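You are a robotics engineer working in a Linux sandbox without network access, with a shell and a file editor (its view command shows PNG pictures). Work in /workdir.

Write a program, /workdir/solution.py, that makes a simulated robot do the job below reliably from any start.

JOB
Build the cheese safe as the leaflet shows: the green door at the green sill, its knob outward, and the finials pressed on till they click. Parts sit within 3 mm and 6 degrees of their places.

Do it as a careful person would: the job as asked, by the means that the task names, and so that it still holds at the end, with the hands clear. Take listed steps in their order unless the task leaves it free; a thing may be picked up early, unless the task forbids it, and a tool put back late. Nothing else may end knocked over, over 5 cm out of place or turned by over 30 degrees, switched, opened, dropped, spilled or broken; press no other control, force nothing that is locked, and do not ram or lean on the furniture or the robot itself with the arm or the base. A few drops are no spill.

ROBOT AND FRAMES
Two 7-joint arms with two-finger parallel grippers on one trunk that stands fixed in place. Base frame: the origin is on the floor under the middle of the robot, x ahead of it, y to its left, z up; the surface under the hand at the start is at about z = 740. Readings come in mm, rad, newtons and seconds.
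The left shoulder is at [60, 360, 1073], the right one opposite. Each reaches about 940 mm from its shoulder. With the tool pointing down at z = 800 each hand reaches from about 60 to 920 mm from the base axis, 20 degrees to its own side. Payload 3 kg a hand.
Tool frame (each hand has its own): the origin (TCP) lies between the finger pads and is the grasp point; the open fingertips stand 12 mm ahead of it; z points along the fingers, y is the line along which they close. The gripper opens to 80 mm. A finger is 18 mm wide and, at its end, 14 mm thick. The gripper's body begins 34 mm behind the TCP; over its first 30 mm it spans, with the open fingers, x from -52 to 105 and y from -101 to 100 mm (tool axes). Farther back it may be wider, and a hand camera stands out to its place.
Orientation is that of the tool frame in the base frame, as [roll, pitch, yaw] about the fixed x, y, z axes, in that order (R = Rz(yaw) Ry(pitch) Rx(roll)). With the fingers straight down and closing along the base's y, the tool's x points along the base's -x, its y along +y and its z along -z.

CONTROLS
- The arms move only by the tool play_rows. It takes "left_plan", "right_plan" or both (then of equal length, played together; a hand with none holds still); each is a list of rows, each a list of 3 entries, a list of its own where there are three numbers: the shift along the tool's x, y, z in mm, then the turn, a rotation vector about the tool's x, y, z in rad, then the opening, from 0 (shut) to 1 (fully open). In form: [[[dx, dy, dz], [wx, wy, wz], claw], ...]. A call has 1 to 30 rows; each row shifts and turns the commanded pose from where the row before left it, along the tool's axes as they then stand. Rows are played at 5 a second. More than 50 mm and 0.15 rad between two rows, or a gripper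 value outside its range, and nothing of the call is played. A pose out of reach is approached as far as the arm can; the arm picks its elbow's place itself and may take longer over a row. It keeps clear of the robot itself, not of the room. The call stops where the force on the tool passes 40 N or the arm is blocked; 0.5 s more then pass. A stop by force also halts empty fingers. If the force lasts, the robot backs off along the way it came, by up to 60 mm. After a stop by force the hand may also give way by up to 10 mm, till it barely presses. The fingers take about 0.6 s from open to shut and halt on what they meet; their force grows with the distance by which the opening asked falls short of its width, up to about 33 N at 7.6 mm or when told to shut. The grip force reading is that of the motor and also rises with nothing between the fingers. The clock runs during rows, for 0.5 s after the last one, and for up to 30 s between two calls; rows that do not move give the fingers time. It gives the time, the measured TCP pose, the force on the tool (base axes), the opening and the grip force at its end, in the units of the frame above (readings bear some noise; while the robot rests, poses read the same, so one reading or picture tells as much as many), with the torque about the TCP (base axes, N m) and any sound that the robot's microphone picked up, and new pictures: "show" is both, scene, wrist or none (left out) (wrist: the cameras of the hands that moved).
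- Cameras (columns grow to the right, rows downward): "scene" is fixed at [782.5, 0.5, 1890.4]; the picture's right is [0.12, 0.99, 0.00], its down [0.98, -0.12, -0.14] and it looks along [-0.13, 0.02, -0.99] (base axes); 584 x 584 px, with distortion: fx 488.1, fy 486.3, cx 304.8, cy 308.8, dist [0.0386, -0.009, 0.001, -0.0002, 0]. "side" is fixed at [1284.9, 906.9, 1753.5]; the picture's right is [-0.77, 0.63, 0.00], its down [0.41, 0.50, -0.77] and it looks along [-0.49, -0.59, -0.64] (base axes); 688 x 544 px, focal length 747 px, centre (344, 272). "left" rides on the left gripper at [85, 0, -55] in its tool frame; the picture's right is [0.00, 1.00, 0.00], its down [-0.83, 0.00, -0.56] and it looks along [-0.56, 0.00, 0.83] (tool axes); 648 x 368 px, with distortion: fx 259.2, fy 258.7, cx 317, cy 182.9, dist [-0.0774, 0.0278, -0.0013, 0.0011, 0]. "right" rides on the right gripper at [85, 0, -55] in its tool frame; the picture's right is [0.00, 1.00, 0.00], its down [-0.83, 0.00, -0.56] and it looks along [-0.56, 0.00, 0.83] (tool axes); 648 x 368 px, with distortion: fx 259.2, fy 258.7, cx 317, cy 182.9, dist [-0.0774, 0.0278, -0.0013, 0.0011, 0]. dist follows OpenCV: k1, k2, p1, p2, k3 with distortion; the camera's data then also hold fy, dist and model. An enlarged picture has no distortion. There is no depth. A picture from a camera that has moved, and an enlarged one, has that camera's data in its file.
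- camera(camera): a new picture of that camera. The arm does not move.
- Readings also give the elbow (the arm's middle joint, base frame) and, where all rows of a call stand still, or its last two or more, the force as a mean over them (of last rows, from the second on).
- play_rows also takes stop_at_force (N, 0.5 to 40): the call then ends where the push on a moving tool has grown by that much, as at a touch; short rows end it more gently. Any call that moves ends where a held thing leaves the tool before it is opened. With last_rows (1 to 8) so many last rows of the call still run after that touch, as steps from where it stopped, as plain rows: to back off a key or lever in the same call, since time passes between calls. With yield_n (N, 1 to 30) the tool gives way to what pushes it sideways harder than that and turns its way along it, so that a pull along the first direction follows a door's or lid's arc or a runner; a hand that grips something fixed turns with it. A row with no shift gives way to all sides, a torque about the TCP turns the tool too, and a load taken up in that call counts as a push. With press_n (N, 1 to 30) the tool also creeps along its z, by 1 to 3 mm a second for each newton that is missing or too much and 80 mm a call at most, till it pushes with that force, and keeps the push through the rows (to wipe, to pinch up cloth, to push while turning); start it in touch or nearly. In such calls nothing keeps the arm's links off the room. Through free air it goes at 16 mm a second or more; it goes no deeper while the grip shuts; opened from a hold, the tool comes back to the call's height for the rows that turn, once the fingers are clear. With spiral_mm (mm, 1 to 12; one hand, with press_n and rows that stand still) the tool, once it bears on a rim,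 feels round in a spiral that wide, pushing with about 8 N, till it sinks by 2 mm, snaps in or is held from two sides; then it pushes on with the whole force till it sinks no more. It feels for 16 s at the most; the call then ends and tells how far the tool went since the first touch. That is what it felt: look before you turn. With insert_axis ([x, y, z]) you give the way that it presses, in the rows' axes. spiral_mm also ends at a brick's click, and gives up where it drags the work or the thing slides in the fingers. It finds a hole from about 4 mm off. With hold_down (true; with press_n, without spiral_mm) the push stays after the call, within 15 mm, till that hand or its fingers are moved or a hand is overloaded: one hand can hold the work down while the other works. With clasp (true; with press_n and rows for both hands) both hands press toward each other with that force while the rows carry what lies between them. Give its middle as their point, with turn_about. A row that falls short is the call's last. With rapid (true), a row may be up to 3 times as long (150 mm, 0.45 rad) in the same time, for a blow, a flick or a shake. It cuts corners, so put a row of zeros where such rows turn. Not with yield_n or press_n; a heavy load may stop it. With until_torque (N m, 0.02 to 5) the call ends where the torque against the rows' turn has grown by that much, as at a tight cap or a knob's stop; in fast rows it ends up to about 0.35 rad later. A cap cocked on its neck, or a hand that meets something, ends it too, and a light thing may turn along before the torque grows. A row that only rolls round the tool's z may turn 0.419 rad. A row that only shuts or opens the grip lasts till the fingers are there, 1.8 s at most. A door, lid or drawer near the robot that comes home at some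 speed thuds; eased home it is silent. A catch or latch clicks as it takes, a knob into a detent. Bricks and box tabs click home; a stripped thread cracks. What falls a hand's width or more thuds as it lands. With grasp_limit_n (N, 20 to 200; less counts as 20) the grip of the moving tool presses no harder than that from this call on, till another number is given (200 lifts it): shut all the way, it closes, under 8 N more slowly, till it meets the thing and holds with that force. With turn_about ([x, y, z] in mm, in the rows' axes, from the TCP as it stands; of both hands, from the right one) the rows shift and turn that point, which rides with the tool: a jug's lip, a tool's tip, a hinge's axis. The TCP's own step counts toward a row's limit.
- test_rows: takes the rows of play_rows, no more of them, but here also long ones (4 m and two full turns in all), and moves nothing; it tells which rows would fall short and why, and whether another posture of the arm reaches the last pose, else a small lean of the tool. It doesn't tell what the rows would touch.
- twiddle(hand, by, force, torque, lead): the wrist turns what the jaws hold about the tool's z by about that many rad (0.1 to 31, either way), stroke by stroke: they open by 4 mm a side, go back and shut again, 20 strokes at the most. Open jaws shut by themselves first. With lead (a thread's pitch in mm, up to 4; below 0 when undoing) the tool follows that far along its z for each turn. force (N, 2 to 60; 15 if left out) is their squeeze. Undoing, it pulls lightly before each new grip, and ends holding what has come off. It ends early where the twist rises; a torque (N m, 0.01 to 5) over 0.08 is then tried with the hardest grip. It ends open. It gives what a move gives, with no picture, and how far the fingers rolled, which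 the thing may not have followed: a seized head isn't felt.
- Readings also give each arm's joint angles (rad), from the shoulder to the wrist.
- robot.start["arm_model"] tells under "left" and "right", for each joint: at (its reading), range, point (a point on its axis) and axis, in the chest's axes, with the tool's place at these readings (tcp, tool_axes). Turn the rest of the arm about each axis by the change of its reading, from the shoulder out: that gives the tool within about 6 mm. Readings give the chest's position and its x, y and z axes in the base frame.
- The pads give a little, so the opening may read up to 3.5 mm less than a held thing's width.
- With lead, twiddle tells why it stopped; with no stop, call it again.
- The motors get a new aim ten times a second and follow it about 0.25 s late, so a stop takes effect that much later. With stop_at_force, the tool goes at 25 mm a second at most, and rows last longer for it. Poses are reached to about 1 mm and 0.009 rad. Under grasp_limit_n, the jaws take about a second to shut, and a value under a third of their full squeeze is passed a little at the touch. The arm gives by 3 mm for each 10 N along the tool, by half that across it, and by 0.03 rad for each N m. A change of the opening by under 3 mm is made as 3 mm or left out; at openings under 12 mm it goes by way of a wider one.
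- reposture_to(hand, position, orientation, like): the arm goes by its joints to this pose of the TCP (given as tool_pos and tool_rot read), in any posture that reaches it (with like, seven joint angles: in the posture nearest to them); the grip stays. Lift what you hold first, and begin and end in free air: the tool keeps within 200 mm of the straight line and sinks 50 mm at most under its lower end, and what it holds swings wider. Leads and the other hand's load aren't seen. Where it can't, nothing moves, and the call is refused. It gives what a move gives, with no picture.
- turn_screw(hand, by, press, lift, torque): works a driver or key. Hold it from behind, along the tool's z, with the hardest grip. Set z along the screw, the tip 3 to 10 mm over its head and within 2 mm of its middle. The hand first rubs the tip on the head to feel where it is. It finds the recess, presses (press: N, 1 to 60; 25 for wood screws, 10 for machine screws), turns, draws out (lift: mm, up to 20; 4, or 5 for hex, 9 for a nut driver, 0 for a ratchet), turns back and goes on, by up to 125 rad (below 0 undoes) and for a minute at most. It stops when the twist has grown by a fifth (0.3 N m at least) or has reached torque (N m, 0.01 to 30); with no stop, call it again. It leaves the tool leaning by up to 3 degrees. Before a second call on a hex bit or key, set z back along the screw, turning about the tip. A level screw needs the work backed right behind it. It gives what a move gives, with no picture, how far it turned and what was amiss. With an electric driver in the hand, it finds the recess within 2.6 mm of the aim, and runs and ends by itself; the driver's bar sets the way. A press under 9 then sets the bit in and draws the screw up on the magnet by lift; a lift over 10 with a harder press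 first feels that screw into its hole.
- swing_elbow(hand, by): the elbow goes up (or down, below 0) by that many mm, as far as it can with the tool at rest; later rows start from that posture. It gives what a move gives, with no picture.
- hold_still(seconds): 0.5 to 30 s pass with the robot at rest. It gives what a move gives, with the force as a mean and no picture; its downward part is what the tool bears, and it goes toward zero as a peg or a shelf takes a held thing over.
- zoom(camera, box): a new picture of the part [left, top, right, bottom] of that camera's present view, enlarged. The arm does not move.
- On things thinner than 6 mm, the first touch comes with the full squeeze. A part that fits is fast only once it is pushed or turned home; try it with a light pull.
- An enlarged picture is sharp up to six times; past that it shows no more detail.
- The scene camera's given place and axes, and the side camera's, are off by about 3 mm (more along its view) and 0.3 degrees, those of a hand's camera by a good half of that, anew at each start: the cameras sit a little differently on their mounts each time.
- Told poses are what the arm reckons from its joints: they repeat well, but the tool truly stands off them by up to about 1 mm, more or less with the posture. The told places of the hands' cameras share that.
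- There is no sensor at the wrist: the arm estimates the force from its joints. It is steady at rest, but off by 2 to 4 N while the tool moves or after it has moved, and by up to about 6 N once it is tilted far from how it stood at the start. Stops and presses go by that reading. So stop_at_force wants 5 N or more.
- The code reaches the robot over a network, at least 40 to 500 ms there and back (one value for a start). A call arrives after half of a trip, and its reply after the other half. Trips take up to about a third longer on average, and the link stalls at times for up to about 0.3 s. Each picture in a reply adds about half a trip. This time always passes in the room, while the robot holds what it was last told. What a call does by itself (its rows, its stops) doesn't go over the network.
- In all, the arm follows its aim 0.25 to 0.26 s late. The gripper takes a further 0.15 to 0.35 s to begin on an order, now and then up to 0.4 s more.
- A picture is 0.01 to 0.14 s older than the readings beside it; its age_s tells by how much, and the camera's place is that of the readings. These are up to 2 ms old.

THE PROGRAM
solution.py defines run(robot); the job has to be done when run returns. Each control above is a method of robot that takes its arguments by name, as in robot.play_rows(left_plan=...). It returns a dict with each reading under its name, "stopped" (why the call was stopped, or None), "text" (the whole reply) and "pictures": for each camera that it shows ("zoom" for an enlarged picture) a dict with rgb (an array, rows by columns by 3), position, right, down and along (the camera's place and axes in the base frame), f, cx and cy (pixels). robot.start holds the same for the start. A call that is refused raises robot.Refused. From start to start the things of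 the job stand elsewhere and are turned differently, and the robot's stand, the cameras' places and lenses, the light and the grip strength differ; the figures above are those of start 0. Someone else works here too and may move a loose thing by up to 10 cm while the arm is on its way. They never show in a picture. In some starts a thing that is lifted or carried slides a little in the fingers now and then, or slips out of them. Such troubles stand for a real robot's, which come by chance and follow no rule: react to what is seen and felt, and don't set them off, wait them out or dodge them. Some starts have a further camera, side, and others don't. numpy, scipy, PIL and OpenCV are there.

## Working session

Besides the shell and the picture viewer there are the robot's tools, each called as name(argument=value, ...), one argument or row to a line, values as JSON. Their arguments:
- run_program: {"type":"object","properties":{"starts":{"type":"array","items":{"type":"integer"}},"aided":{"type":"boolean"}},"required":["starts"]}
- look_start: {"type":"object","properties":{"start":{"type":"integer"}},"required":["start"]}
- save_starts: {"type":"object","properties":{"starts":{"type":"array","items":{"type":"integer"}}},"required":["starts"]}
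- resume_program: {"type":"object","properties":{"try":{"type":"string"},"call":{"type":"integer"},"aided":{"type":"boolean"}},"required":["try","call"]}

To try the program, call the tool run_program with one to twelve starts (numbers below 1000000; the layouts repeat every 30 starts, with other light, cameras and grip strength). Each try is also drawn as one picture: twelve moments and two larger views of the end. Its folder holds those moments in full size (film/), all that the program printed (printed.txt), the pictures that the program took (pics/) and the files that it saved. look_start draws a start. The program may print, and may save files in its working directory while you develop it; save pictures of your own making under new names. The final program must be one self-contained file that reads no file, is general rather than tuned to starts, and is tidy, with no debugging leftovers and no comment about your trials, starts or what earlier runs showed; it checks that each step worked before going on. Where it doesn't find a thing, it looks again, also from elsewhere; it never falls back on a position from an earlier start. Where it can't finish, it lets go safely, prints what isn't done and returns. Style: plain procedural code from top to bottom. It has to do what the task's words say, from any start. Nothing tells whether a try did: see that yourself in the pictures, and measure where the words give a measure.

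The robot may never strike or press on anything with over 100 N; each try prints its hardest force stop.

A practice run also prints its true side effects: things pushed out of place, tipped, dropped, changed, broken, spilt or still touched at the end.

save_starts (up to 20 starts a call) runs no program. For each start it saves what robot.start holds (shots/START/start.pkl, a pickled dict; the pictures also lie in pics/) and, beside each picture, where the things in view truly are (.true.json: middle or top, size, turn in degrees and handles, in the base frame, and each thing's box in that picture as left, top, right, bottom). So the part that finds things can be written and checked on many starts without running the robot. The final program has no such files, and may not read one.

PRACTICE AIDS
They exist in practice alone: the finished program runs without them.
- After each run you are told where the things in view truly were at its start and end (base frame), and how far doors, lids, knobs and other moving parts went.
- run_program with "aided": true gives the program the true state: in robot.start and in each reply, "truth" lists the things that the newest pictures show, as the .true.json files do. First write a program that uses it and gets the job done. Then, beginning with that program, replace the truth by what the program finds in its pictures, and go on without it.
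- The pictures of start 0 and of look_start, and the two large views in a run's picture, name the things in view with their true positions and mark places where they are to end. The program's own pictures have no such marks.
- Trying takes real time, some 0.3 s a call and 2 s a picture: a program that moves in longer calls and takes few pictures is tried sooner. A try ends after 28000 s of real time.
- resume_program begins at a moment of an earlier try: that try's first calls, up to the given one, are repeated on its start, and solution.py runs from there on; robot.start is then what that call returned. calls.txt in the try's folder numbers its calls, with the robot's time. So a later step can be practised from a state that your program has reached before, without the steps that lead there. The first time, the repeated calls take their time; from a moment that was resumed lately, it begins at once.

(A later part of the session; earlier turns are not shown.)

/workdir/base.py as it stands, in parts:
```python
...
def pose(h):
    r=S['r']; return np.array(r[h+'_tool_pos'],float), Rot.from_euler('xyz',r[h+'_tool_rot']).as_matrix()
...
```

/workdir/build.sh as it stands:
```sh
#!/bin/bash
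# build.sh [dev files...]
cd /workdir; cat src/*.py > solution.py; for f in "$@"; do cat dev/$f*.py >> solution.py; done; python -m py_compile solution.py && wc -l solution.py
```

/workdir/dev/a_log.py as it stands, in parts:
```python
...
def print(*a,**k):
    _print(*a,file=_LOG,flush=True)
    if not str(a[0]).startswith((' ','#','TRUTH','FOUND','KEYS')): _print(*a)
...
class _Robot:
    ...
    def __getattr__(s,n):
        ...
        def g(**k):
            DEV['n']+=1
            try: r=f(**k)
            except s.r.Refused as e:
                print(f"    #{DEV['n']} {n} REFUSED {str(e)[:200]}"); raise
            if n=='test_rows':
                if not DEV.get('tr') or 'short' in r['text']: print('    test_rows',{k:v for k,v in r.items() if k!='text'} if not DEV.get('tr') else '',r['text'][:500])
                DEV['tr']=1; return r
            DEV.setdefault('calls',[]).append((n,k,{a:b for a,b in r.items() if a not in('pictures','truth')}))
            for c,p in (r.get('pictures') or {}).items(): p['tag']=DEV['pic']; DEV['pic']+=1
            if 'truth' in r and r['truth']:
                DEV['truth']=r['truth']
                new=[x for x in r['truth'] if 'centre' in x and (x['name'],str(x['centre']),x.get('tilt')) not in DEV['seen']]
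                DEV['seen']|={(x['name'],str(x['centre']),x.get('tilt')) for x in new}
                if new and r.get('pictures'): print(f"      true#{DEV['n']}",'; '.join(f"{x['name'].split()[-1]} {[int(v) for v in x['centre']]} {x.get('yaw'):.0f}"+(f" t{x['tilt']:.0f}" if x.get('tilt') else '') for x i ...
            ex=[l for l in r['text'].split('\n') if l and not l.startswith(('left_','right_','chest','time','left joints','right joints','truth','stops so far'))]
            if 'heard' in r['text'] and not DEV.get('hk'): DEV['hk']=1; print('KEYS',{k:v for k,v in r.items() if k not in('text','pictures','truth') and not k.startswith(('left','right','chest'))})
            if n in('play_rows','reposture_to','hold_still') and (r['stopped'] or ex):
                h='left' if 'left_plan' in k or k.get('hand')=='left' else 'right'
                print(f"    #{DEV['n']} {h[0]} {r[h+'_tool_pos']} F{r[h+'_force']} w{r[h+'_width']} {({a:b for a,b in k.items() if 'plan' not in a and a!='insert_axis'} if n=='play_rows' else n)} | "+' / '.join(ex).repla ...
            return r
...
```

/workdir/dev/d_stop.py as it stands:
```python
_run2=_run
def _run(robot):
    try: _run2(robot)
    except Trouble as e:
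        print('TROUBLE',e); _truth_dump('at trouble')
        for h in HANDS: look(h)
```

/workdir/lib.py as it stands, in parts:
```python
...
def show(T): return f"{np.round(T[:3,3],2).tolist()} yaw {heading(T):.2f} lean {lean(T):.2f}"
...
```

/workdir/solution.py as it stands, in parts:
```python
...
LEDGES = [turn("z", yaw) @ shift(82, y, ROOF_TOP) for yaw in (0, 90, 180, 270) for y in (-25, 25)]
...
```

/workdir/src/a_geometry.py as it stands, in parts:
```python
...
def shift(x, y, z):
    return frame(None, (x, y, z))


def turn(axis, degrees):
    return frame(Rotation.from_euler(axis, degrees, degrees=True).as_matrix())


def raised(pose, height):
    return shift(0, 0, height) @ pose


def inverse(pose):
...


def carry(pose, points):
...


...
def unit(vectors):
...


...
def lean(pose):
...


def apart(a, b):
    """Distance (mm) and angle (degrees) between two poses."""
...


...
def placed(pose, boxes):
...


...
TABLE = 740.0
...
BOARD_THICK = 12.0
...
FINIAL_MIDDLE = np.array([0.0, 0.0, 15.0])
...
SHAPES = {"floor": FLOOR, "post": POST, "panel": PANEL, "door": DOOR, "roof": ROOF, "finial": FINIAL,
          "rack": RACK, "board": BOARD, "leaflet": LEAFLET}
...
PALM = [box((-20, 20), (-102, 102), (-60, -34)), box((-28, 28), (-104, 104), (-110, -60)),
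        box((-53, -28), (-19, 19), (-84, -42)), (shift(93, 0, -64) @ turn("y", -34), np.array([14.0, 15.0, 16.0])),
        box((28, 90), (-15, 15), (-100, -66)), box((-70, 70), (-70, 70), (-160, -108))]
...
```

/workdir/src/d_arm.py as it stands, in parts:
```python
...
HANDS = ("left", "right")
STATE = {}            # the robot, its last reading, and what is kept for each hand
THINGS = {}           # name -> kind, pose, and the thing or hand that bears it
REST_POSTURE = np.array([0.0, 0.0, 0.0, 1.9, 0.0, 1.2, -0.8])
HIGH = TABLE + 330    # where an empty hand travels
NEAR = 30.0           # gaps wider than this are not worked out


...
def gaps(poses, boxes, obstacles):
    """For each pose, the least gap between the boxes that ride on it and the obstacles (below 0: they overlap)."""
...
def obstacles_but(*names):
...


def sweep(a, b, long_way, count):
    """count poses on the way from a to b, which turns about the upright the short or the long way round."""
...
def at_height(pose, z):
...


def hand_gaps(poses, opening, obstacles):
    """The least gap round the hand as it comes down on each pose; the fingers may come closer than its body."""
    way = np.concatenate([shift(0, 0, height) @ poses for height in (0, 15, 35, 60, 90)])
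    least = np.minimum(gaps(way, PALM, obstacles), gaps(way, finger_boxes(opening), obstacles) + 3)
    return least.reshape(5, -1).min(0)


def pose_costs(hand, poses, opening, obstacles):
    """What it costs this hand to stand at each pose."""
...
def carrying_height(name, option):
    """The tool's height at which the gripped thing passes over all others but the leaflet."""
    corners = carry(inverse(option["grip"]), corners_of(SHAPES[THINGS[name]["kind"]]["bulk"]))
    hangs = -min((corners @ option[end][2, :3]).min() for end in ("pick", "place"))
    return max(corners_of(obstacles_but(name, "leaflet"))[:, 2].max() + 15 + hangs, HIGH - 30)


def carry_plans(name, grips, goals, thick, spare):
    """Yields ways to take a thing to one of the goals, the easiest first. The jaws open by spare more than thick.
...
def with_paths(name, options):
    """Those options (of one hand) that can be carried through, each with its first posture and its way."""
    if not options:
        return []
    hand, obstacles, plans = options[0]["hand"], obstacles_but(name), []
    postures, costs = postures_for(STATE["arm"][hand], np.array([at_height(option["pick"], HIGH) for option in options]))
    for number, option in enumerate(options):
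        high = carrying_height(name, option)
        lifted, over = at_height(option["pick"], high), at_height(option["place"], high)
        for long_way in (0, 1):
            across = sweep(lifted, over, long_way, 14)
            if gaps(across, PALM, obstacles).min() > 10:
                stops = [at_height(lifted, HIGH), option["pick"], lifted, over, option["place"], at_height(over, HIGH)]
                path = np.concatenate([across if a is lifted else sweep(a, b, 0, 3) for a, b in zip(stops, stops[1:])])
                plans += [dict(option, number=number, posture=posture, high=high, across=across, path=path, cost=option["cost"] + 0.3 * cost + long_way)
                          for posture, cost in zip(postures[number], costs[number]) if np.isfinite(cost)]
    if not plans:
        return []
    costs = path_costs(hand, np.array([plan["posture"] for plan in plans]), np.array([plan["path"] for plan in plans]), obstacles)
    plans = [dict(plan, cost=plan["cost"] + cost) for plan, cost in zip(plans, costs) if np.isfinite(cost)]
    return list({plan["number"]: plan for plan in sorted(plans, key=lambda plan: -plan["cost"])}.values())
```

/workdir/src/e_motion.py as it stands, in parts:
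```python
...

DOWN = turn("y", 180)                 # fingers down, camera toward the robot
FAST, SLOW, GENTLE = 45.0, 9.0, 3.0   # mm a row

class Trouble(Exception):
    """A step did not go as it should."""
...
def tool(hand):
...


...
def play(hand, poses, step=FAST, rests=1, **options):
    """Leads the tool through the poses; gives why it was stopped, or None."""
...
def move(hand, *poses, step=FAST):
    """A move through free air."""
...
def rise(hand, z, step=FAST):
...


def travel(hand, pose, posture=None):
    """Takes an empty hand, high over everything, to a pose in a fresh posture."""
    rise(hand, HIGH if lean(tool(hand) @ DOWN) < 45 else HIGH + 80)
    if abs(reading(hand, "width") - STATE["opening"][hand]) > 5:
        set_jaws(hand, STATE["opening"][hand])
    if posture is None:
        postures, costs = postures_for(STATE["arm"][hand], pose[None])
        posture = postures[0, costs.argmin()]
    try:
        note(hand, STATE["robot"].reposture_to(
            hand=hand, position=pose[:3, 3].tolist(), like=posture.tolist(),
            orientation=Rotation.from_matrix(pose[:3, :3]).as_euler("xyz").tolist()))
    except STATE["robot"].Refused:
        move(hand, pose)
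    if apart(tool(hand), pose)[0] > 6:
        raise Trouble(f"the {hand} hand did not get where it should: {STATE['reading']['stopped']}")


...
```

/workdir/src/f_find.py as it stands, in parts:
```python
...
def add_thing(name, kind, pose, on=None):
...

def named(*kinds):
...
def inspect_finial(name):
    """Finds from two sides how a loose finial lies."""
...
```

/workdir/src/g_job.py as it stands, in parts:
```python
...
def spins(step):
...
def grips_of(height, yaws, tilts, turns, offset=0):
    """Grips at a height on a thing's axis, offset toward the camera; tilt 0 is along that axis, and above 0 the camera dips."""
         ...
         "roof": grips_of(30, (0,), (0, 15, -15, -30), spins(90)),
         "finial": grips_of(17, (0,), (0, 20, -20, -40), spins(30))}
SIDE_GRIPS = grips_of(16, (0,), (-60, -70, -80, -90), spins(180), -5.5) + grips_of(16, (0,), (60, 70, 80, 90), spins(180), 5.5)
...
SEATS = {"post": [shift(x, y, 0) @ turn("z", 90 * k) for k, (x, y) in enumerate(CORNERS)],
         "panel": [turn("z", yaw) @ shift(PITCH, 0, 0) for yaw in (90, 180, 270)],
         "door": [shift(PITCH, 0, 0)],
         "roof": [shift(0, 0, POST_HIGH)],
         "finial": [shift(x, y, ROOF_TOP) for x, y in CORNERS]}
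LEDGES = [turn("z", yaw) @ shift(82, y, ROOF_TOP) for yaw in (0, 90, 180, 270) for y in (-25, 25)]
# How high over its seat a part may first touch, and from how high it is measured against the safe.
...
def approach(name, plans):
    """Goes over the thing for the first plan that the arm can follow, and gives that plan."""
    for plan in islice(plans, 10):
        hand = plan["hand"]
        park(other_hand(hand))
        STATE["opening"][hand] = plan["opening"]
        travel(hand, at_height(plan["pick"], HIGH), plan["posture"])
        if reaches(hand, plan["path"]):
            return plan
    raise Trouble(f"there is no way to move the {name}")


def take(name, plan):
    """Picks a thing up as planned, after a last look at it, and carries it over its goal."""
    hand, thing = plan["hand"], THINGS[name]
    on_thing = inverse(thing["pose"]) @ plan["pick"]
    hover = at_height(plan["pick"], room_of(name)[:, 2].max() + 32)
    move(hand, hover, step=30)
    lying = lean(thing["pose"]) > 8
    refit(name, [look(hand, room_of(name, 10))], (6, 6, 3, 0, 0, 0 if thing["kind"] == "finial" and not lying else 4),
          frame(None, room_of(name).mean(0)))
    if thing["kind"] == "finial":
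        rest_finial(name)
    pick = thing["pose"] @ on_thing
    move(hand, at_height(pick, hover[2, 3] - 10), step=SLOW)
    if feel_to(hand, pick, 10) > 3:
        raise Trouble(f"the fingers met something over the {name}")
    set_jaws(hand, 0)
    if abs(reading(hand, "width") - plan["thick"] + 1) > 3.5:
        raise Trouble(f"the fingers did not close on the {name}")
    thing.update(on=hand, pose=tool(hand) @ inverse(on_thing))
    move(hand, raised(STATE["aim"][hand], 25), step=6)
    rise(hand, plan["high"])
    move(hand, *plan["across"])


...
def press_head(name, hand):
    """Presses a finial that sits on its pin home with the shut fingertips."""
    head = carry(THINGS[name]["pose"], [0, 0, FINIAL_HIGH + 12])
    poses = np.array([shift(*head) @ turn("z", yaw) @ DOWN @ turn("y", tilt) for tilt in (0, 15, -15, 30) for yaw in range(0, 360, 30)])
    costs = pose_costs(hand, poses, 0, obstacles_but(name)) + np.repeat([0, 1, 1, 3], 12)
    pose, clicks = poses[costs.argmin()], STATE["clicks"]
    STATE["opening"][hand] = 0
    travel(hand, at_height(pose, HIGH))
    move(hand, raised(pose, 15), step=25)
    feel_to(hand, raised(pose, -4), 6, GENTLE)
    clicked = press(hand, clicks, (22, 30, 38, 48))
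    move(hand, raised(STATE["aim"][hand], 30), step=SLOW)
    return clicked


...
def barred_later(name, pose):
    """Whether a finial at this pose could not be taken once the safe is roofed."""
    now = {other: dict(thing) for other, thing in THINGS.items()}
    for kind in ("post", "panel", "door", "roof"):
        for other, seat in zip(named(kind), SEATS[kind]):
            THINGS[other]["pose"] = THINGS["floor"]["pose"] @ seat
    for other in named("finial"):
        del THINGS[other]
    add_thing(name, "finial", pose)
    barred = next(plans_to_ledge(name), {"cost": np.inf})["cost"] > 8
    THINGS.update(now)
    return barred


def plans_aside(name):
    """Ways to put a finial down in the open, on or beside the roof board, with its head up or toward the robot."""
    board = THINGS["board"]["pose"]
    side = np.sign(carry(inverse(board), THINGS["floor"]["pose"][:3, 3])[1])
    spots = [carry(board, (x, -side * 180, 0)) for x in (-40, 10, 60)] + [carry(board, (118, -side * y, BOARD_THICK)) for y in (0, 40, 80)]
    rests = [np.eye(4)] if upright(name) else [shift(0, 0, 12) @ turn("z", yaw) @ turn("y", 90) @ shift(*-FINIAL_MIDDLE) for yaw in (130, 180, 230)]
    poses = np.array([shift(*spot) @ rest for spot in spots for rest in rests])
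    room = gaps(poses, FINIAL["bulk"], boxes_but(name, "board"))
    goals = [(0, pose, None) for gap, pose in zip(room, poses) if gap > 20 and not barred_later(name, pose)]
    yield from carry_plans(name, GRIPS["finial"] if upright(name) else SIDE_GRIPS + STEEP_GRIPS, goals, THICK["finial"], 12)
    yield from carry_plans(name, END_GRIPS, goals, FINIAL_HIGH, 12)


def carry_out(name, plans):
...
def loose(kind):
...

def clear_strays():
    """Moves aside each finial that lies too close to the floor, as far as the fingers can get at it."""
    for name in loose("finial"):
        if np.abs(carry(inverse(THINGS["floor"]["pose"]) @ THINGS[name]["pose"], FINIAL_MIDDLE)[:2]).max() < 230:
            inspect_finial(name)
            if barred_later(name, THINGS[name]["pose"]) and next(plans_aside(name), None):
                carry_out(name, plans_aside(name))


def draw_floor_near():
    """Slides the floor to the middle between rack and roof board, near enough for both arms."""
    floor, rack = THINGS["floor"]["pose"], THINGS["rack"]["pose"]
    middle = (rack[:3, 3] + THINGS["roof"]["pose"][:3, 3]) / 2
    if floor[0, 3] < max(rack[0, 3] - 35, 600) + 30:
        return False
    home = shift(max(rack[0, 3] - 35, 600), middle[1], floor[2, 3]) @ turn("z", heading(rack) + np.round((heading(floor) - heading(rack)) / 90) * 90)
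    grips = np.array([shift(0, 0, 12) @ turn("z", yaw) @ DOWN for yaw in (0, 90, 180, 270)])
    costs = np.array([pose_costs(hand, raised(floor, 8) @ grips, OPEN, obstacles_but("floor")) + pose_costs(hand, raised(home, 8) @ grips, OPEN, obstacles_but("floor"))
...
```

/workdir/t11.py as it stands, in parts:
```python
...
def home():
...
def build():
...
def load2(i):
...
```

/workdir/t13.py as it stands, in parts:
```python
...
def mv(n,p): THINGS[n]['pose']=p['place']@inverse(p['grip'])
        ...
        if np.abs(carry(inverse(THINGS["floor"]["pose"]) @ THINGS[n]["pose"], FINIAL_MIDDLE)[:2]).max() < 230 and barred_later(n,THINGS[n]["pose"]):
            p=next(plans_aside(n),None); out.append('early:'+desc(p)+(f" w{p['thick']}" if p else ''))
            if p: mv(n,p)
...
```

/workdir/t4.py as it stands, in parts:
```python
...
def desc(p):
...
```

```bash
cd /workdir && python - <<'EOF'
p='src/g_job.py'; s=open(p).read()
s=s.replace('''    for kind in ("post", "panel", "door", "roof"):
        for other, seat in zip(named(kind), SEATS[kind]):
            THINGS[other]["pose"] = THINGS["floor"]["pose"] @ seat
    for other in named("finial"):
        del THINGS[other]
    add_thing(name, "finial", pose)
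''','''    for kind, seats in SEATS.items():
        for other, seat in zip([other for other in named(kind) if other != name], seats):
            THINGS[other]["pose"] = THINGS["floor"]["pose"] @ seat
    THINGS[name]["pose"] = pose
''')
s=s.replace("    now = {other: dict(thing) for other, thing in THINGS.items()}\n","    now = {other: thing[\"pose\"] for other, thing in THINGS.items()}\n")
s=s.replace("    THINGS.update(now)\n","    for other, pose in now.items():\n        THINGS[other][\"pose\"] = pose\n")
a=s.index('def clear_strays'); b=s.index('def draw_floor_near')
s=s[:a]+'''def clear_strays():
    """Moves aside each finial that lies too close to the floor, and first its neighbour if that is in the fingers' way."""
    for name in loose("finial"):
        if np.abs(carry(inverse(THINGS["floor"]["pose"]) @ THINGS[name]["pose"], FINIAL_MIDDLE)[:2]).max() < 230:
            inspect_finial(name)
            if barred_later(name, THINGS[name]["pose"]):
                neighbours = sorted(loose("finial"), key=lambda other: apart(THINGS[other]["pose"], THINGS[name]["pose"])[0])[1:2]
                for other in neighbours if next(plans_aside(name), None) is None else ():
                    inspect_finial(other)
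                    carry_out(other, plans_aside(other))
                carry_out(name, plans_aside(name))


'''+s[b:]
open(p,'w').write(s)
p='t13.py'; s=open(p).read()
s=s.replace("            p=next(plans_aside(n),None); out.append('early","""            if next(plans_aside(n),None) is None:
                o=sorted(loose("finial"), key=lambda other: apart(THINGS[other]["pose"], THINGS[n]["pose"])[0])[1]; p=next(plans_aside(o),None); out.append('nb:'+desc(p))
                if p: mv(o,p)
            p=next(plans_aside(n),None); out.append('early""")
open(p,'w').write(s)
p='dev/a_log.py'; s=open(p).read()
s=s.replace("""                if new and r.get('pictures'): print""","""                if not r.get('pictures'): new=[x for x in new if min(np.linalg.norm(np.array(x['centre'])-r[h+'_tool_pos']) for h in HANDS)>110]
                if new: print""")
open(p,'w').write(s)
EOF
(python t13.py all $(seq 0 14) > /tmp/a.txt &  python t13.py all $(seq 15 29) > /tmp/b.txt; wait); cat /tmp/a.txt /tmp/b.txt | sed 's/ t0\/0//g; s/t0\/0//g; s/ c/c/g'
```

```text
0 po1:lc0.8 po2:rc0.7 po0:rc0.3 po3:rc0.3 pa0:rc0.7 pa2:rc0.5 pa1:rc0.3 dor:rc0.5 rof:lc0.7 t15/15 Slc2.1t20/20 Slc1.1 Slc1.0 Slc1.2 21.6
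1 po1:rc0.9 po2:rc0.8 po0:rc0.3 po3:rc0.3 pa2:rc0.5 pa0:rc0.5 pa1:rc0.3 dor:rc0.3 rof:lc0.9 t15/15 Slc2.3t20/20 Slc2.6 Slc2.8 Llc1.0 Src1.0 19.3
2 early:lc1.2 w33.0 po3:rc1.6 po1:rc0.9 po0:rc4.0 t30/30 po2:rc0.5 pa2:rc0.7 t10/10 pa1:rc0.6 pa0:rc0.5 dor:rc2.3 t15/15 rof:lc0.7 t15/15 Slc1.0 Slc1.0 Slc1.0 Llc6.7t0/90 Src2.4 19.7
3 early:lc6.2 t10/10 w24 po3:rc1.6 po1:rc0.9 po0:rc4.0 t30/30 po2:rc0.5 pa2:rc0.7 t10/10 pa1:rc0.6 pa0:rc0.3 dor:rc0.9 t15/15 rof:lc0.7 t15/15 Slc1.0 Slc1.0 Llc5.8t0/90 Slc1.0 Llc5.5t0/90 Src2.3 19.6
4 po1:lc1.4 t15/15 po3:rc0.6 po2:rc0.5 po0:lc0.3 pa0:rc1.5 pa1:rc0.6 pa2:rc0.6 dor:rc0.3 rof:lc0.7 t15/15 Slc2.1t20/20 Slc1.0 Slc1.0 Slc1.1 20.1
5 po0:lc0.8 po2:rc0.7 po1:rc0.5 po3:rc0.3 pa0:lc0.8 pa2:rc0.6 pa1:rc0.4 dor:rc0.4 rof:lc0.7 t15/15 Slc2.1t20/20 Slc1.0 Slc1.0 Llc5.7t0/90 Src1.3 20.6
6 early:lc8.3 t8/45 w24 po3:rc0.7 po2:rc0.9 po1:lc0.7 po0:lc0.3 pa2:rc0.6 pa0:lc0.4 pa1:rc0.3 dor:rc0.5 rof:lc0.7 t15/15 Slc1.0 Slc1.0 Llc5.4t0/90 Slc1.0 Llc6.4t20/70 Slc1.0 23.2
7 po0:lc1.0 t15/15 po2:rc0.7 po1:rc0.5 po3:rc0.3 pa0:rc1.4 t10/10 pa2:rc0.4 pa1:rc0.3 dor:rc0.5 rof:rc0.4 Slc2.1t20/20 Slc1.0 Slc1.0 Llc6.4t20/70 Src1.0 19.7
8 po1:lc0.7 po3:rc0.7 po2:rc0.5 po0:rc0.3 pa1:rc0.6 pa0:rc0.5 pa2:rc0.4 dor:rc0.6 rof:lc0.7 t15/15 Slc2.1t20/20 Slc1.0 Slc1.0 Slc1.3 18.7
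9 po3:rc1.1 po1:rc1.0 po2:rc0.5 po0:rc0.3 pa1:rc0.6 pa2:rc0.4 pa0:rc0.3 dor:rc0.5 rof:lc0.9 t15/15 Slc2.2t20/20 Slc1.2 Slc1.0 STUCK [[799.0, 218.0, 764.0]] 17.8
10 po3:rc0.8 po1:lc0.7 po2:rc0.5 po0:rc0.3 pa0:rc0.7 pa2:rc0.6 pa1:rc0.3 dor:rc1.3 t15/15 rof:lc0.7 t15/15 Slc1.1 Slc1.0 Slc1.0 Slc1.2 19.3
11 po0:lc0.8 po2:rc0.7 po1:rc0.5 po3:rc0.3 pa0:lc0.6 pa2:rc0.5 pa1:rc0.4 dor:rc0.8 t15/15 rof:lc0.7 t15/15 Slc2.1t20/20 Slc1.0 Slc1.0 Llc5.6t0/90 Src1.4 18.5
12 po0:lc1.0 t15/15 po2:rc1.0 po3:rc0.7 po1:rc0.5 pa0:rc1.4 t10/10 pa2:rc0.5 pa1:rc0.4 dor:rc0.3 rof:rc0.4 Slc1.2 Slc1.0 Slc1.0 Llc5.5t0/90 Src1.0 17.8
13 po0:lc1.1 t15/15 po1:rc0.8 po2:rc0.5 po3:rc0.3 pa0:rc1.4 t10/10 pa1:rc0.6 pa2:rc0.4 dor:rc0.3 rof:rc0.4 Slc2.1t20/20 Slc1.0 Llc5.5t0/90 Src1.0 Llc5.6t0/90 Src1.0 18.3
14 early:lc5.0 w24 po2:lc0.8 po0:lc0.7 po1:rc0.5 po3:rc0.3 pa0:lc0.7 pa1:rc0.5 pa2:rc0.4 dor:rc0.3 rof:lc0.7 t15/15 Slc1.0 Slc1.0 Slc1.0 Llc5.7t0/90 Slc1.0 25.0
15 early:lc5.1 w24 po1:rc0.9 po2:rc0.6 po3:rc0.5 po0:lc0.3 pa0:lc1.3 t10/10 pa2:rc0.6 pa1:rc0.4 dor:rc0.3 rof:lc0.7 t15/15 Slc1.0 Slc1.0 Llc5.5t0/90 Src1.0 Llc5.7t0/90 Src1.1 27.0
16 po1:rc1.1 t15/15 po3:rc1.0 po2:rc0.5 po0:rc0.3 pa1:rc0.6 pa2:rc0.6 pa0:rc0.3 dor:rc0.3 rof:lc0.9 t15/15 Slc2.2t20/20 Slc1.2 Slc1.0 Llc9.0t20/70 Src1.0 18.5
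17 early:lc4.9 w24 po1:rc1.1 t15/15 po3:rc0.7 po2:rc0.5 po0:rc0.3 pa0:rc0.6 pa2:rc0.6 pa1:rc0.3 dor:rc0.5 rof:lc0.7 t15/15 Slc1.0 Slc1.0 Llc5.6t0/90 Src1.0 Llc5.5t0/90 Slc1.0 24.6
18 early:lc1.4 w33.0 nb:lc1.0 early:NONE po3:rc0.7 po2:rc0.9 po1:lc0.7 po0:lc0.3 pa2:rc0.7 pa1:rc0.6 pa0:lc0.4 dor:rc2.5 t15/15 rof:lc0.7 t15/15 Slc1.0 Slc1.0 Llc5.6t0/90 Slc1.0 Alc5.1 Llc5.5t0/90 Slc1.0 34.6
19 po3:rc0.8 po2:rc0.7 po1:lc0.7 po0:lc0.3 pa0:rc0.7 pa2:rc0.5 pa1:rc0.3 dor:rc0.3 rof:lc0.7 t15/15 Slc2.1t20/20 Slc1.0 Slc1.0 Llc5.9t30/60 Slc1.1 19.4
20 po1:lc0.7 po3:rc0.7 po2:rc0.5 po0:rc0.3 pa0:rc0.7 pa1:rc0.4 pa2:rc0.4 dor:rc0.5 rof:lc0.7 t15/15 Slc2.1t20/20 Slc1.0 Slc1.0 Llc6.1t10/80 Src1.0 20.6
21 nb:NONE early:NONE po1:rc0.9 po2:rc0.9 po0:rc0.3 po3:rc0.3 pa2:rc0.5 pa1:rc0.5 pa0:rc0.3 dor:rc0.3 rof:lc1.0 t15/15 Slc2.7 Slc1.1 STUCK [[776.0, 81.0, 764.0], [786.0, 173.0, 764.0]] 23.1
22 po1:lc0.7 po3:rc0.7 po2:rc0.5 po0:rc0.3 pa0:rc0.7 pa2:rc0.6 pa1:rc0.3 dor:rc0.3 rof:lc0.7 t15/15 Slc2.1t20/20 Slc1.0 Slc1.0 Llc6.0t10/80 Src1.0 21.1
23 po3:rc2.9 po2:lc1.5 t15/15 po1:lc0.8 po0:rc0.3 pa2:rc0.9 t10/10 pa0:lc0.7 t10/10 pa1:rc0.5 dor:rc2.6 t15/15 rof:lc0.7 t15/15 Slc2.6t20/20 Slc1.0 Llc6.2t20/70 Slc1.0 Llc6.1t10/80 Slc1.4 18.6
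24 po1:rc1.1 t15/15 po3:rc0.7 po2:rc0.5 po0:rc0.3 pa0:rc0.8 pa2:rc0.6 pa1:rc0.3 dor:rc0.3 rof:lc0.7 t15/15 Slc2.1t20/20 Slc1.0 Slc1.0 Slc2.1t20/20 19.6
25 nb:NONE early:NONE po2:rc1.2 t15/15 po1:rc0.9 po3:rc0.4 po0:rc0.3 pa2:rc0.6 pa0:rc0.5 pa1:rc0.3 dor:rc0.7 rof:lc1.0 t15/15 Slc1.0 Llc7.1t20/70 Slc1.0 STUCK [[772.0, 90.0, 752.0], [802.0, 325.0, 764.0]] 21.3
26 early:lc1.3 w33.0 po3:rc0.7 po1:lc0.7 po2:rc0.5 po0:lc0.3 pa0:lc0.6 pa2:rc0.6 pa1:rc0.3 dor:rc0.9 t10/10 rof:lc0.7 t15/15 Slc1.0 Llc5.6t0/90 Slc1.0 Llc7.3t20/70 Slc1.0 Llc6.0t10/80 Slc1.1 25.9
27 po1:rc1.1 t15/15 po3:rc1.0 po2:rc0.5 po0:rc0.3 pa0:rc0.6 pa1:rc0.4 pa2:rc0.4 dor:rc0.5 rof:lc0.9 t15/15 Slc2.2t20/20 Slc1.2 Slc1.0 Alc5.2 Llc6.1t10/80 Src1.0 23.0
28 early:lc5.4 t15/15 w24 po3:rc1.4 po1:rc1.1 po0:rc4.0 t30/30 po2:rc0.5 pa2:rc0.6 pa1:rc0.6 pa0:rc0.3 dor:rc0.6 t10/10 rof:lc0.7 t15/15 Slc1.0 Slc1.0 Llc5.5t0/90 Slc1.0 Llc6.2t20/70 Src1.0 18.7
29 early:rc1.0 w33.0 po0:lc2.8 t15/15 po1:lc0.5 po2:lc0.4 po3:lc0.3 pa1:lc0.6 pa2:lc0.6 pa0:lc0.5 dor:lc0.3 rof:rc0.3 Src1.0 Lrc5.6t10/80 Src1.0 Lrc5.7t10/80 Src1.0 Lrc5.8t0/90 Slc1.0 24.8
```

```bash
cd /workdir && cat > t12.py <<'EOF'
from t11 import *
G=grips_of(16, (0,), (-50,-55,-60, -70, -80, -90), spins(180), -5.5) + grips_of(16, (0,), (50,55,60, 70, 80, 90), spins(180), 5.5)
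for i in map(int,sys.argv[1:]):
    load2(i); home(); build(); F=THINGS['floor']['pose']; B=THINGS['board']['pose']
    ns=named('finial'); n=ns[0]
    for o,s in zip(ns[1:],SEATS['finial']): THINGS[o]['pose']=F@s
    edges=[B@shift(x,y,12) for x,y in [(132,y) for y in (-90,-30,30,90)]+[(x,y) for x in (-120,-60,0,60,120) for y in (-107,107)]+[(-134,y) for y in (-60,0,60)]]
    for spot in ((10,180,0),(118,40,12),(118,-40,12)):
        out=[]
        for yaw in range(0,360,45):
            THINGS[n]['pose']=shift(*carry(B,spot))@shift(0,0,12)@turn('z',yaw)@turn('y',90)@shift(*-FINIAL_MIDDLE)
            a=next(carry_plans(n,G,[(0,F@l,None) for l in LEDGES],24,14),None); b=next(carry_plans(n,G,[(0,l,None) for l in edges],24,14),None)
            out.append(f"{yaw}:{desc(a)}|{desc(b)}".replace(' ',''))
        print(i,spot,' '.join(out))
EOF
python t12.py 9 21 25
```

```text
9 (10, 180, 0) 0:NONE|NONE 45:NONE|NONE 90:NONE|NONE 135:NONE|NONE 180:NONE|NONE 225:NONE|NONE 270:NONE|NONE 315:NONE|NONE
9 (118, 40, 12) 0:NONE|NONE 45:NONE|NONE 90:NONE|NONE 135:NONE|NONE 180:NONE|NONE 225:NONE|NONE 270:NONE|NONE 315:NONE|NONE
9 (118, -40, 12) 0:NONE|NONE 45:NONE|NONE 90:NONE|NONE 135:NONE|NONE 180:NONE|NONE 225:NONE|NONE 270:NONE|NONE 315:NONE|NONE
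21 (10, 180, 0) 0:NONE|NONE 45:NONE|NONE 90:NONE|NONE 135:NONE|NONE 180:NONE|NONE 225:NONE|NONE 270:NONE|NONE 315:NONE|NONE
21 (118, 40, 12) 0:NONE|NONE 45:NONE|NONE 90:NONE|NONE 135:NONE|NONE 180:NONE|NONE 225:NONE|NONE 270:NONE|NONE 315:NONE|NONE
21 (118, -40, 12) 0:NONE|NONE 45:NONE|NONE 90:NONE|NONE 135:NONE|NONE 180:NONE|NONE 225:NONE|NONE 270:NONE|NONE 315:NONE|NONE
25 (10, 180, 0) 0:NONE|NONE 45:NONE|NONE 90:NONE|NONE 135:NONE|NONE 180:NONE|NONE 225:NONE|NONE 270:NONE|NONE 315:NONE|NONE
25 (118, 40, 12) 0:NONE|NONE 45:NONE|NONE 90:NONE|NONE 135:NONE|NONE 180:NONE|NONE 225:NONE|NONE 270:NONE|NONE 315:NONE|NONE
25 (118, -40, 12) 0:NONE|NONE 45:NONE|NONE 90:NONE|NONE 135:NONE|NONE 180:NONE|NONE 225:NONE|NONE 270:NONE|NONE 315:NONE|NONE
```

```bash
cd /workdir && cat > t14.py <<'EOF'
from t11 import *
G=grips_of(16, (0,), (-50,-55,-60, -70, -80, -90), spins(180), -5.5) + grips_of(16, (0,), (50,55,60, 70, 80, 90), spins(180), 5.5)
load2(9); home(); build(); F=THINGS['floor']['pose']; B=THINGS['board']['pose']; print(show(F),show(B))
ns=named('finial'); n=ns[0]
for o,s in zip(ns[1:],SEATS['finial']): THINGS[o]['pose']=F@s
T=THINGS[n]['pose']=shift(*carry(B,(118,40,12)))@shift(0,0,12)@turn('z',180)@turn('y',90)@shift(*-FINIAL_MIDDLE)
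ob=obstacles_but(n)
edges=[B@shift(x,y,12) for x,y in [(132,y) for y in (-90,-30,30,90)]+[(x,y) for x in (-120,-60,0,60,120) for y in (-107,107)]+[(-134,y) for y in (-60,0,60)]]
for t,(c,g,turns) in zip((-50,-55,-60,-70,-80,-90,50,55,60,70,80,90),G):
    picks=T@turns@g; places=np.concatenate([F@l@turns@g for l in LEDGES]); pe=np.concatenate([l@turns@g for l in edges])
    print('  ',t,'gap',hand_gaps(picks,38,ob).max().round(1),pose_costs('left',picks,38,ob).min().round(1),'ledge',hand_gaps(places,38,ob).max().round(1),pose_costs('left',places,38,ob).min().round(1),'edge',hand_gaps(pe,38,ob).max().round(1),pose_costs('left',pe,38,ob).min().round(1))
EOF
python t14.py
```

```text
[629.0, -66.0, 764.0] yaw 91.00 lean 0.00 [670.0, 205.0, 740.0] yaw 0.00 lean 0.00
   -50 gap -21.1 inf ledge 4.4 inf edge 4.4 inf
   -55 gap -12.2 inf ledge 4.7 inf edge 4.7 inf
   -60 gap -3.2 inf ledge 5.2 inf edge 3.1 inf
   -70 gap 6.1 0.7 ledge 6.4 inf edge -7.4 inf
   -80 gap 7.1 0.6 ledge 8.1 inf edge -22.2 inf
   -90 gap 8.5 0.5 ledge 8.0 inf edge -42.0 inf
   50 gap 5.5 inf ledge 4.4 inf edge -17.7 inf
   55 gap 5.5 inf ledge 4.7 inf edge -25.7 inf
   60 gap 5.6 inf ledge 5.2 inf edge -35.6 inf
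   70 gap 6.1 0.7 ledge 6.4 inf edge -55.0 inf
   80 gap 7.1 0.6 ledge 8.1 inf edge -66.8 inf
   90 gap 8.5 0.5 ledge 8.0 inf edge -70.6 inf
```

```bash
cd /workdir && sed -i 's/for y in (-25, 25)\]/for y in (-25, 0, 25)]/' src/g_job.py; python t12.py 9 25 | sed 's/|NONE//g';  python t13.py fin 9 18 21 25
```

```text
9 (10, 180, 0) 0:lc5.7t10/80 45:lc5.7t10/80 90:lc7.0t10/80 135:NONE 180:NONE 225:NONE 270:lc5.6t10/80 315:lc5.6t10/80
9 (118, 40, 12) 0:NONE 45:lc6.5t10/80 90:NONE 135:lc6.2t30/60 180:lc5.8t20/70 225:lc5.6t10/80 270:lc5.6t10/80 315:lc7.1t10/80
9 (118, -40, 12) 0:NONE 45:NONE 90:NONE 135:lc6.8t20/70 180:lc6.3t10/80 225:NONE 270:NONE 315:NONE
25 (10, 180, 0) 0:lc5.6t10/80 45:lc5.7t10/80 90:lc7.0t20/70 135:NONE 180:NONE 225:NONE 270:lc5.5t10/80 315:lc5.6t10/80
25 (118, 40, 12) 0:NONE 45:lc6.2t10/80 90:NONE 135:lc6.4t20/70 180:lc5.8t20/70 225:lc5.6t10/80 270:lc5.5t10/80 315:lc6.3t10/80
25 (118, -40, 12) 0:NONE 45:lc6.7t10/80 90:NONE 135:lc6.9t20/70 180:lc5.8t20/70 225:lc5.6t10/80 270:NONE 315:NONE
9 Slc2.2t20/20 Slc1.2t0/0 Slc1.0t0/0 Alc5.5t0/0 Llc5.6t10/80 Src1.0t0/0 11.6
18 early:l c1.4 t0/0 w33.0 nb:l c1.0 t0/0 early:NONE Slc1.0t0/0 Slc1.0t0/0 Llc5.6t0/90 Slc1.0t0/0 Alc5.1t0/0 Llc5.4t0/90 Slc1.0t0/0 22.3
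21 nb:NONE early:NONE Slc2.7t0/0 Slc1.1t0/0 Llc6.5t20/70 Src1.0t0/0 STUCK [[776.0, 81.0, 764.0]] 10.8
25 early:l c2.0 t0/0 w33.0 Slc1.0t0/0 Llc6.1t10/80 Src1.0t0/0 Llc6.3t20/70 Src1.0t0/0 Alc5.1t0/0 Llc6.4t20/70 Slc1.1t0/0 15.4
```

```bash
cd /workdir && python - <<'EOF'
p='src/g_job.py'; s=open(p).read()
s=s.replace("for x in (-40, 10, 60)] + [carry(board, (118, -side * y, BOARD_THICK)) for y in (0, 40, 80)]","for x in (10, 90)] + [carry(board, (118, -side * y, BOARD_THICK)) for y in (0, 70)]")
s=s.replace("for yaw in (130, 180, 230)]","for yaw in range(0, 360, 45)]")
s=s.replace('''"finial": grips_of(17, (0,), (0, 20, -20, -40), spins(30))}''','''"finial": grips_of(17, (0,), (0, 20, -20, -40), spins(30)) + [(2, shift(0, 0, 23) @ DOWN, spins(15))]}''')
open(p,'w').write(s)
EOF
python t13.py fin 9 18 21 25
```

```text
9 Slc2.2t20/20 Slc1.2t0/0 Slc1.0t0/0 Alc5.2t0/0 Llc5.7t10/80 Src1.0t0/0 20.4
18 early:l c1.0 t0/0 w33.0 early:l c1.0 t0/0 w33.0 Slc1.0t0/0 Slc1.0t0/0 Llc5.5t0/90 Slc1.0t0/0 Llc5.4t0/90 Slc1.0t0/0 22.6
21 nb:l c4.3 t0/0 early:NONE Slc1.0t0/0 Slc1.6t0/0 Llc6.5t20/70 Src1.0t0/0 STUCK [[776.0, 81.0, 764.0]] 17.2
25 early:l c1.9 t0/0 w33.0 Slc1.0t0/0 Llc5.6t10/80 Src1.0t0/0 Llc6.3t20/70 Src1.0t0/0 Alc5.0t0/0 Llc7.6t20/70 Slc1.1t0/0 25.6
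```

```bash
cd /workdir && python - <<'EOF'
p='src/d_arm.py'; s=open(p).read()
s=s.replace('''HIGH = TABLE + 330    # where an empty hand travels
''','''HIGH = TABLE + 330    # where an empty hand travels
CLEAR = TABLE + 250   # where its fingers are over everything but the leaflet
''')
s=s.replace('''def hand_gaps(''','''def aloft(hand, pose):
    """The pose raised to travelling height and, far out, drawn in toward the shoulder."""
    out = (pose[:3, 3] - STATE["arm"][hand]["points"][1]) * [1, 1, 0]
    return shift(*-unit(out) * np.clip(np.linalg.norm(out) - 660, 0, 90)) @ at_height(pose, HIGH + 80 * (lean(pose @ DOWN) > 45))


def hand_gaps(''')
s=s.replace("NEAR = 30.0 ","DOWN = turn(\"y\", 180)  # fingers down, camera toward the robot\nNEAR = 30.0 ")
s=s.replace("+ 15 + hangs, HIGH - 30)","+ 15 + hangs, CLEAR + 10)")
s=s.replace('''np.array([at_height(option["pick"], HIGH) for option in options])''','''np.array([aloft(hand, option["pick"]) for option in options])''')
s=s.replace('''            if gaps(across, PALM, obstacles).min() > 10:
                stops = [at_height(lifted, HIGH), option["pick"], lifted, over, option["place"], at_height(over, HIGH)]
''','''            if gaps(across, PALM + load, obstacles).min() > 10:
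                stops = [aloft(hand, lifted), at_height(lifted, CLEAR), option["pick"], lifted, over, option["place"], at_height(over, CLEAR), aloft(hand, over)]
''')
s=s.replace("else sweep(a, b, 0, 3) for","else sweep(a, b, 0, 2) for")
s=s.replace('''        for long_way in (0, 1):
''','''        load = placed(inverse(option["grip"]), SHAPES[THINGS[name]["kind"]]["bulk"])
        for long_way in (0, 1):
''')
open(p,'w').write(s)
p='src/e_motion.py'; s=open(p).read()
s=s.replace('DOWN = turn("y", 180)                 # fingers down, camera toward the robot\n','')
s=s.replace('''    rise(hand, HIGH if lean(tool(hand) @ DOWN) < 45 else HIGH + 80)
''','''    start = STATE["aim"][hand]
    if start[2, 3] < aloft(hand, start)[2, 3] - 3:
        play(hand, [at_height(start, max(start[2, 3], CLEAR)), aloft(hand, start)])
    if tool(hand)[2, 3] < HIGH - 25:
        raise Trouble(f"the {hand} hand cannot rise")
''')
open(p,'w').write(s)
p='src/g_job.py'; s=open(p).read()
s=s.replace('travel(hand, at_height(plan["pick"], HIGH), plan["posture"])','travel(hand, aloft(hand, plan["pick"]), plan["posture"])')
s=s.replace("    move(hand, hover, step=30)\n","    move(hand, at_height(hover, max(hover[2, 3], CLEAR)), hover, step=30)\n")
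s=s.replace('''    travel(hand, at_height(pose, HIGH))
    move(hand, raised(pose, 15), step=25)''','''    travel(hand, aloft(hand, pose))
    move(hand, raised(pose, 40), raised(pose, 15), step=25)''')
open(p,'w').write(s)
EOF
(python t13.py all 1 2 9 16 23 > /tmp/a.txt &  python t13.py all 18 21 25 29 > /tmp/b.txt; wait); cat /tmp/a.txt /tmp/b.txt | sed 's/ t0\/0//g; s/t0\/0//g; s/ c/c/g'; ./build.sh a c d
```

```text
1 po1:rc0.9 po2:rc0.8 po0:rc0.3 po3:rc0.3 pa2:rc0.5 pa0:rc0.5 pa1:rc0.3 dor:rc0.3 rof:lc0.9 t15/15 Slc2.4t20/20 Slc1.6 Slc1.5 Llc1.0 Src1.0 21.8
2 early:lc1.0 w33.0 po3:rc1.5 po1:rc0.9 po0:rc4.0 t30/30 po2:rc0.5 pa2:rc0.7 t10/10 pa1:rc0.6 pa0:rc0.5 dor:rc2.3 t15/15 rof:lc0.7 t15/15 Slc1.0 Slc1.0 Slc1.0 Llc5.7t10/80 Src1.0 26.2
9 po3:rc1.1 po1:rc1.0 po2:rc0.5 po0:rc0.3 pa1:rc0.6 pa2:rc0.4 pa0:rc0.3 dor:rc0.5 rof:lc0.8 t15/15 Slc2.2t20/20 Slc1.0 Slc1.0 Alc5.0 Llc5.7t10/80 Src1.0 31.6
16 po1:rc1.1 t15/15 po3:rc1.0 po2:rc0.5 po0:rc0.3 pa1:rc0.6 pa2:rc0.6 pa0:rc0.3 dor:rc0.3 rof:lc0.9 t15/15 Slc2.2t20/20 Slc1.0 Slc1.0 Llc8.1t20/70 Src1.0 18.6
23 po3:rc2.6 po2:lc1.4 t15/15 po1:lc0.8 po0:rc0.3 pa2:rc0.9 t10/10 pa0:lc0.7 t10/10 pa1:rc0.5 dor:rc2.5 t15/15 rof:lc0.7 t15/15 Slc2.4t20/20 Slc1.0 Llc5.8t10/80 Slc1.0 Alc4.9 Llc7.2t20/70 Slc1.0 34.8
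18 early:lc1.0 w33.0 early:lc1.0 w33.0 po3:rc0.7 po2:rc0.9 po1:lc0.7 po0:lc0.3 pa2:rc0.7 pa1:rc0.6 pa0:lc0.4 dor:rc2.5 t15/15 rof:lc0.7 t15/15 Slc1.0 Slc1.0 Llc5.5t0/90 Slc1.0 Llc5.4t0/90 Slc1.0 40.9
21 nb:lc3.3 early:NONE po1:rc0.9 po2:rc0.9 po0:rc0.3 po3:rc0.3 pa2:rc0.5 pa1:rc0.5 pa0:rc0.3 dor:rc0.3 rof:lc1.0 t15/15 Slc1.0 Slc1.1 Llc6.2t20/70 Src1.0 Alc6.2t10/10 Llc6.2t30/60 Src1.0 39.3
25 early:lc1.5 w33.0 po2:rc1.2 t15/15 po1:rc0.9 po3:rc0.4 po0:rc0.3 pa2:rc0.6 pa0:rc0.5 pa1:rc0.3 dor:rc0.7 rof:lc0.9 t15/15 Slc1.0 Llc5.6t10/80 Src1.0 Llc5.9t20/70 Slc1.0 Alc4.9 Llc7.2t20/70 Src1.0 42.8
29 early:rc1.0 w33.0 po0:lc2.8 t15/15 po1:lc0.5 po2:lc0.4 po3:lc0.3 pa1:lc0.6 pa2:lc0.6 pa0:lc0.5 dor:lc0.3 rof:rc0.3 Src1.0 Lrc5.6t0/90 Slc1.0 Lrc5.7t0/90 Src1.0 Lrc5.7t0/90 Slc1.0 37.9
1541 solution.py
```

```bash
cd /workdir && python - <<'EOF'
p='src/g_job.py'; s=open(p).read()
a=s.index('def clear_strays'); b=s.index('def draw_floor_near')
s=s[:a]+'''def clear_strays():
    """Moves aside each finial that lies too close to the floor, as far as the fingers can get at it yet."""
    for name in loose("finial"):
        if np.abs(carry(inverse(THINGS["floor"]["pose"]) @ THINGS[name]["pose"], FINIAL_MIDDLE)[:2]).max() < 230:
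            inspect_finial(name)
            plans = list(islice(plans_aside(name), 10)) if barred_later(name, THINGS[name]["pose"]) else []
            if plans:
                carry_out(name, plans)


'''+s[b:]
open(p,'w').write(s)
p='dev/d_stop.py'; s=open(p).read()
s=s.replace("print('TROUBLE',e);","print('TROUBLE',e); pickle.dump((THINGS,STATE['arm']),open('things.pkl','wb'));")
open(p,'w').write(s)
EOF
python t13.py fin 21 | sed 's/ t0\/0//g; s/t0\/0//g; s/ c/c/g'; ./build.sh a c d
```

```text
21 nb:lc3.3 early:NONE Slc1.0 Slc1.1 Llc6.2t20/70 Src1.0 Alc6.2t10/10 Llc6.2t30/60 Src1.0 25.6
1538 solution.py
```

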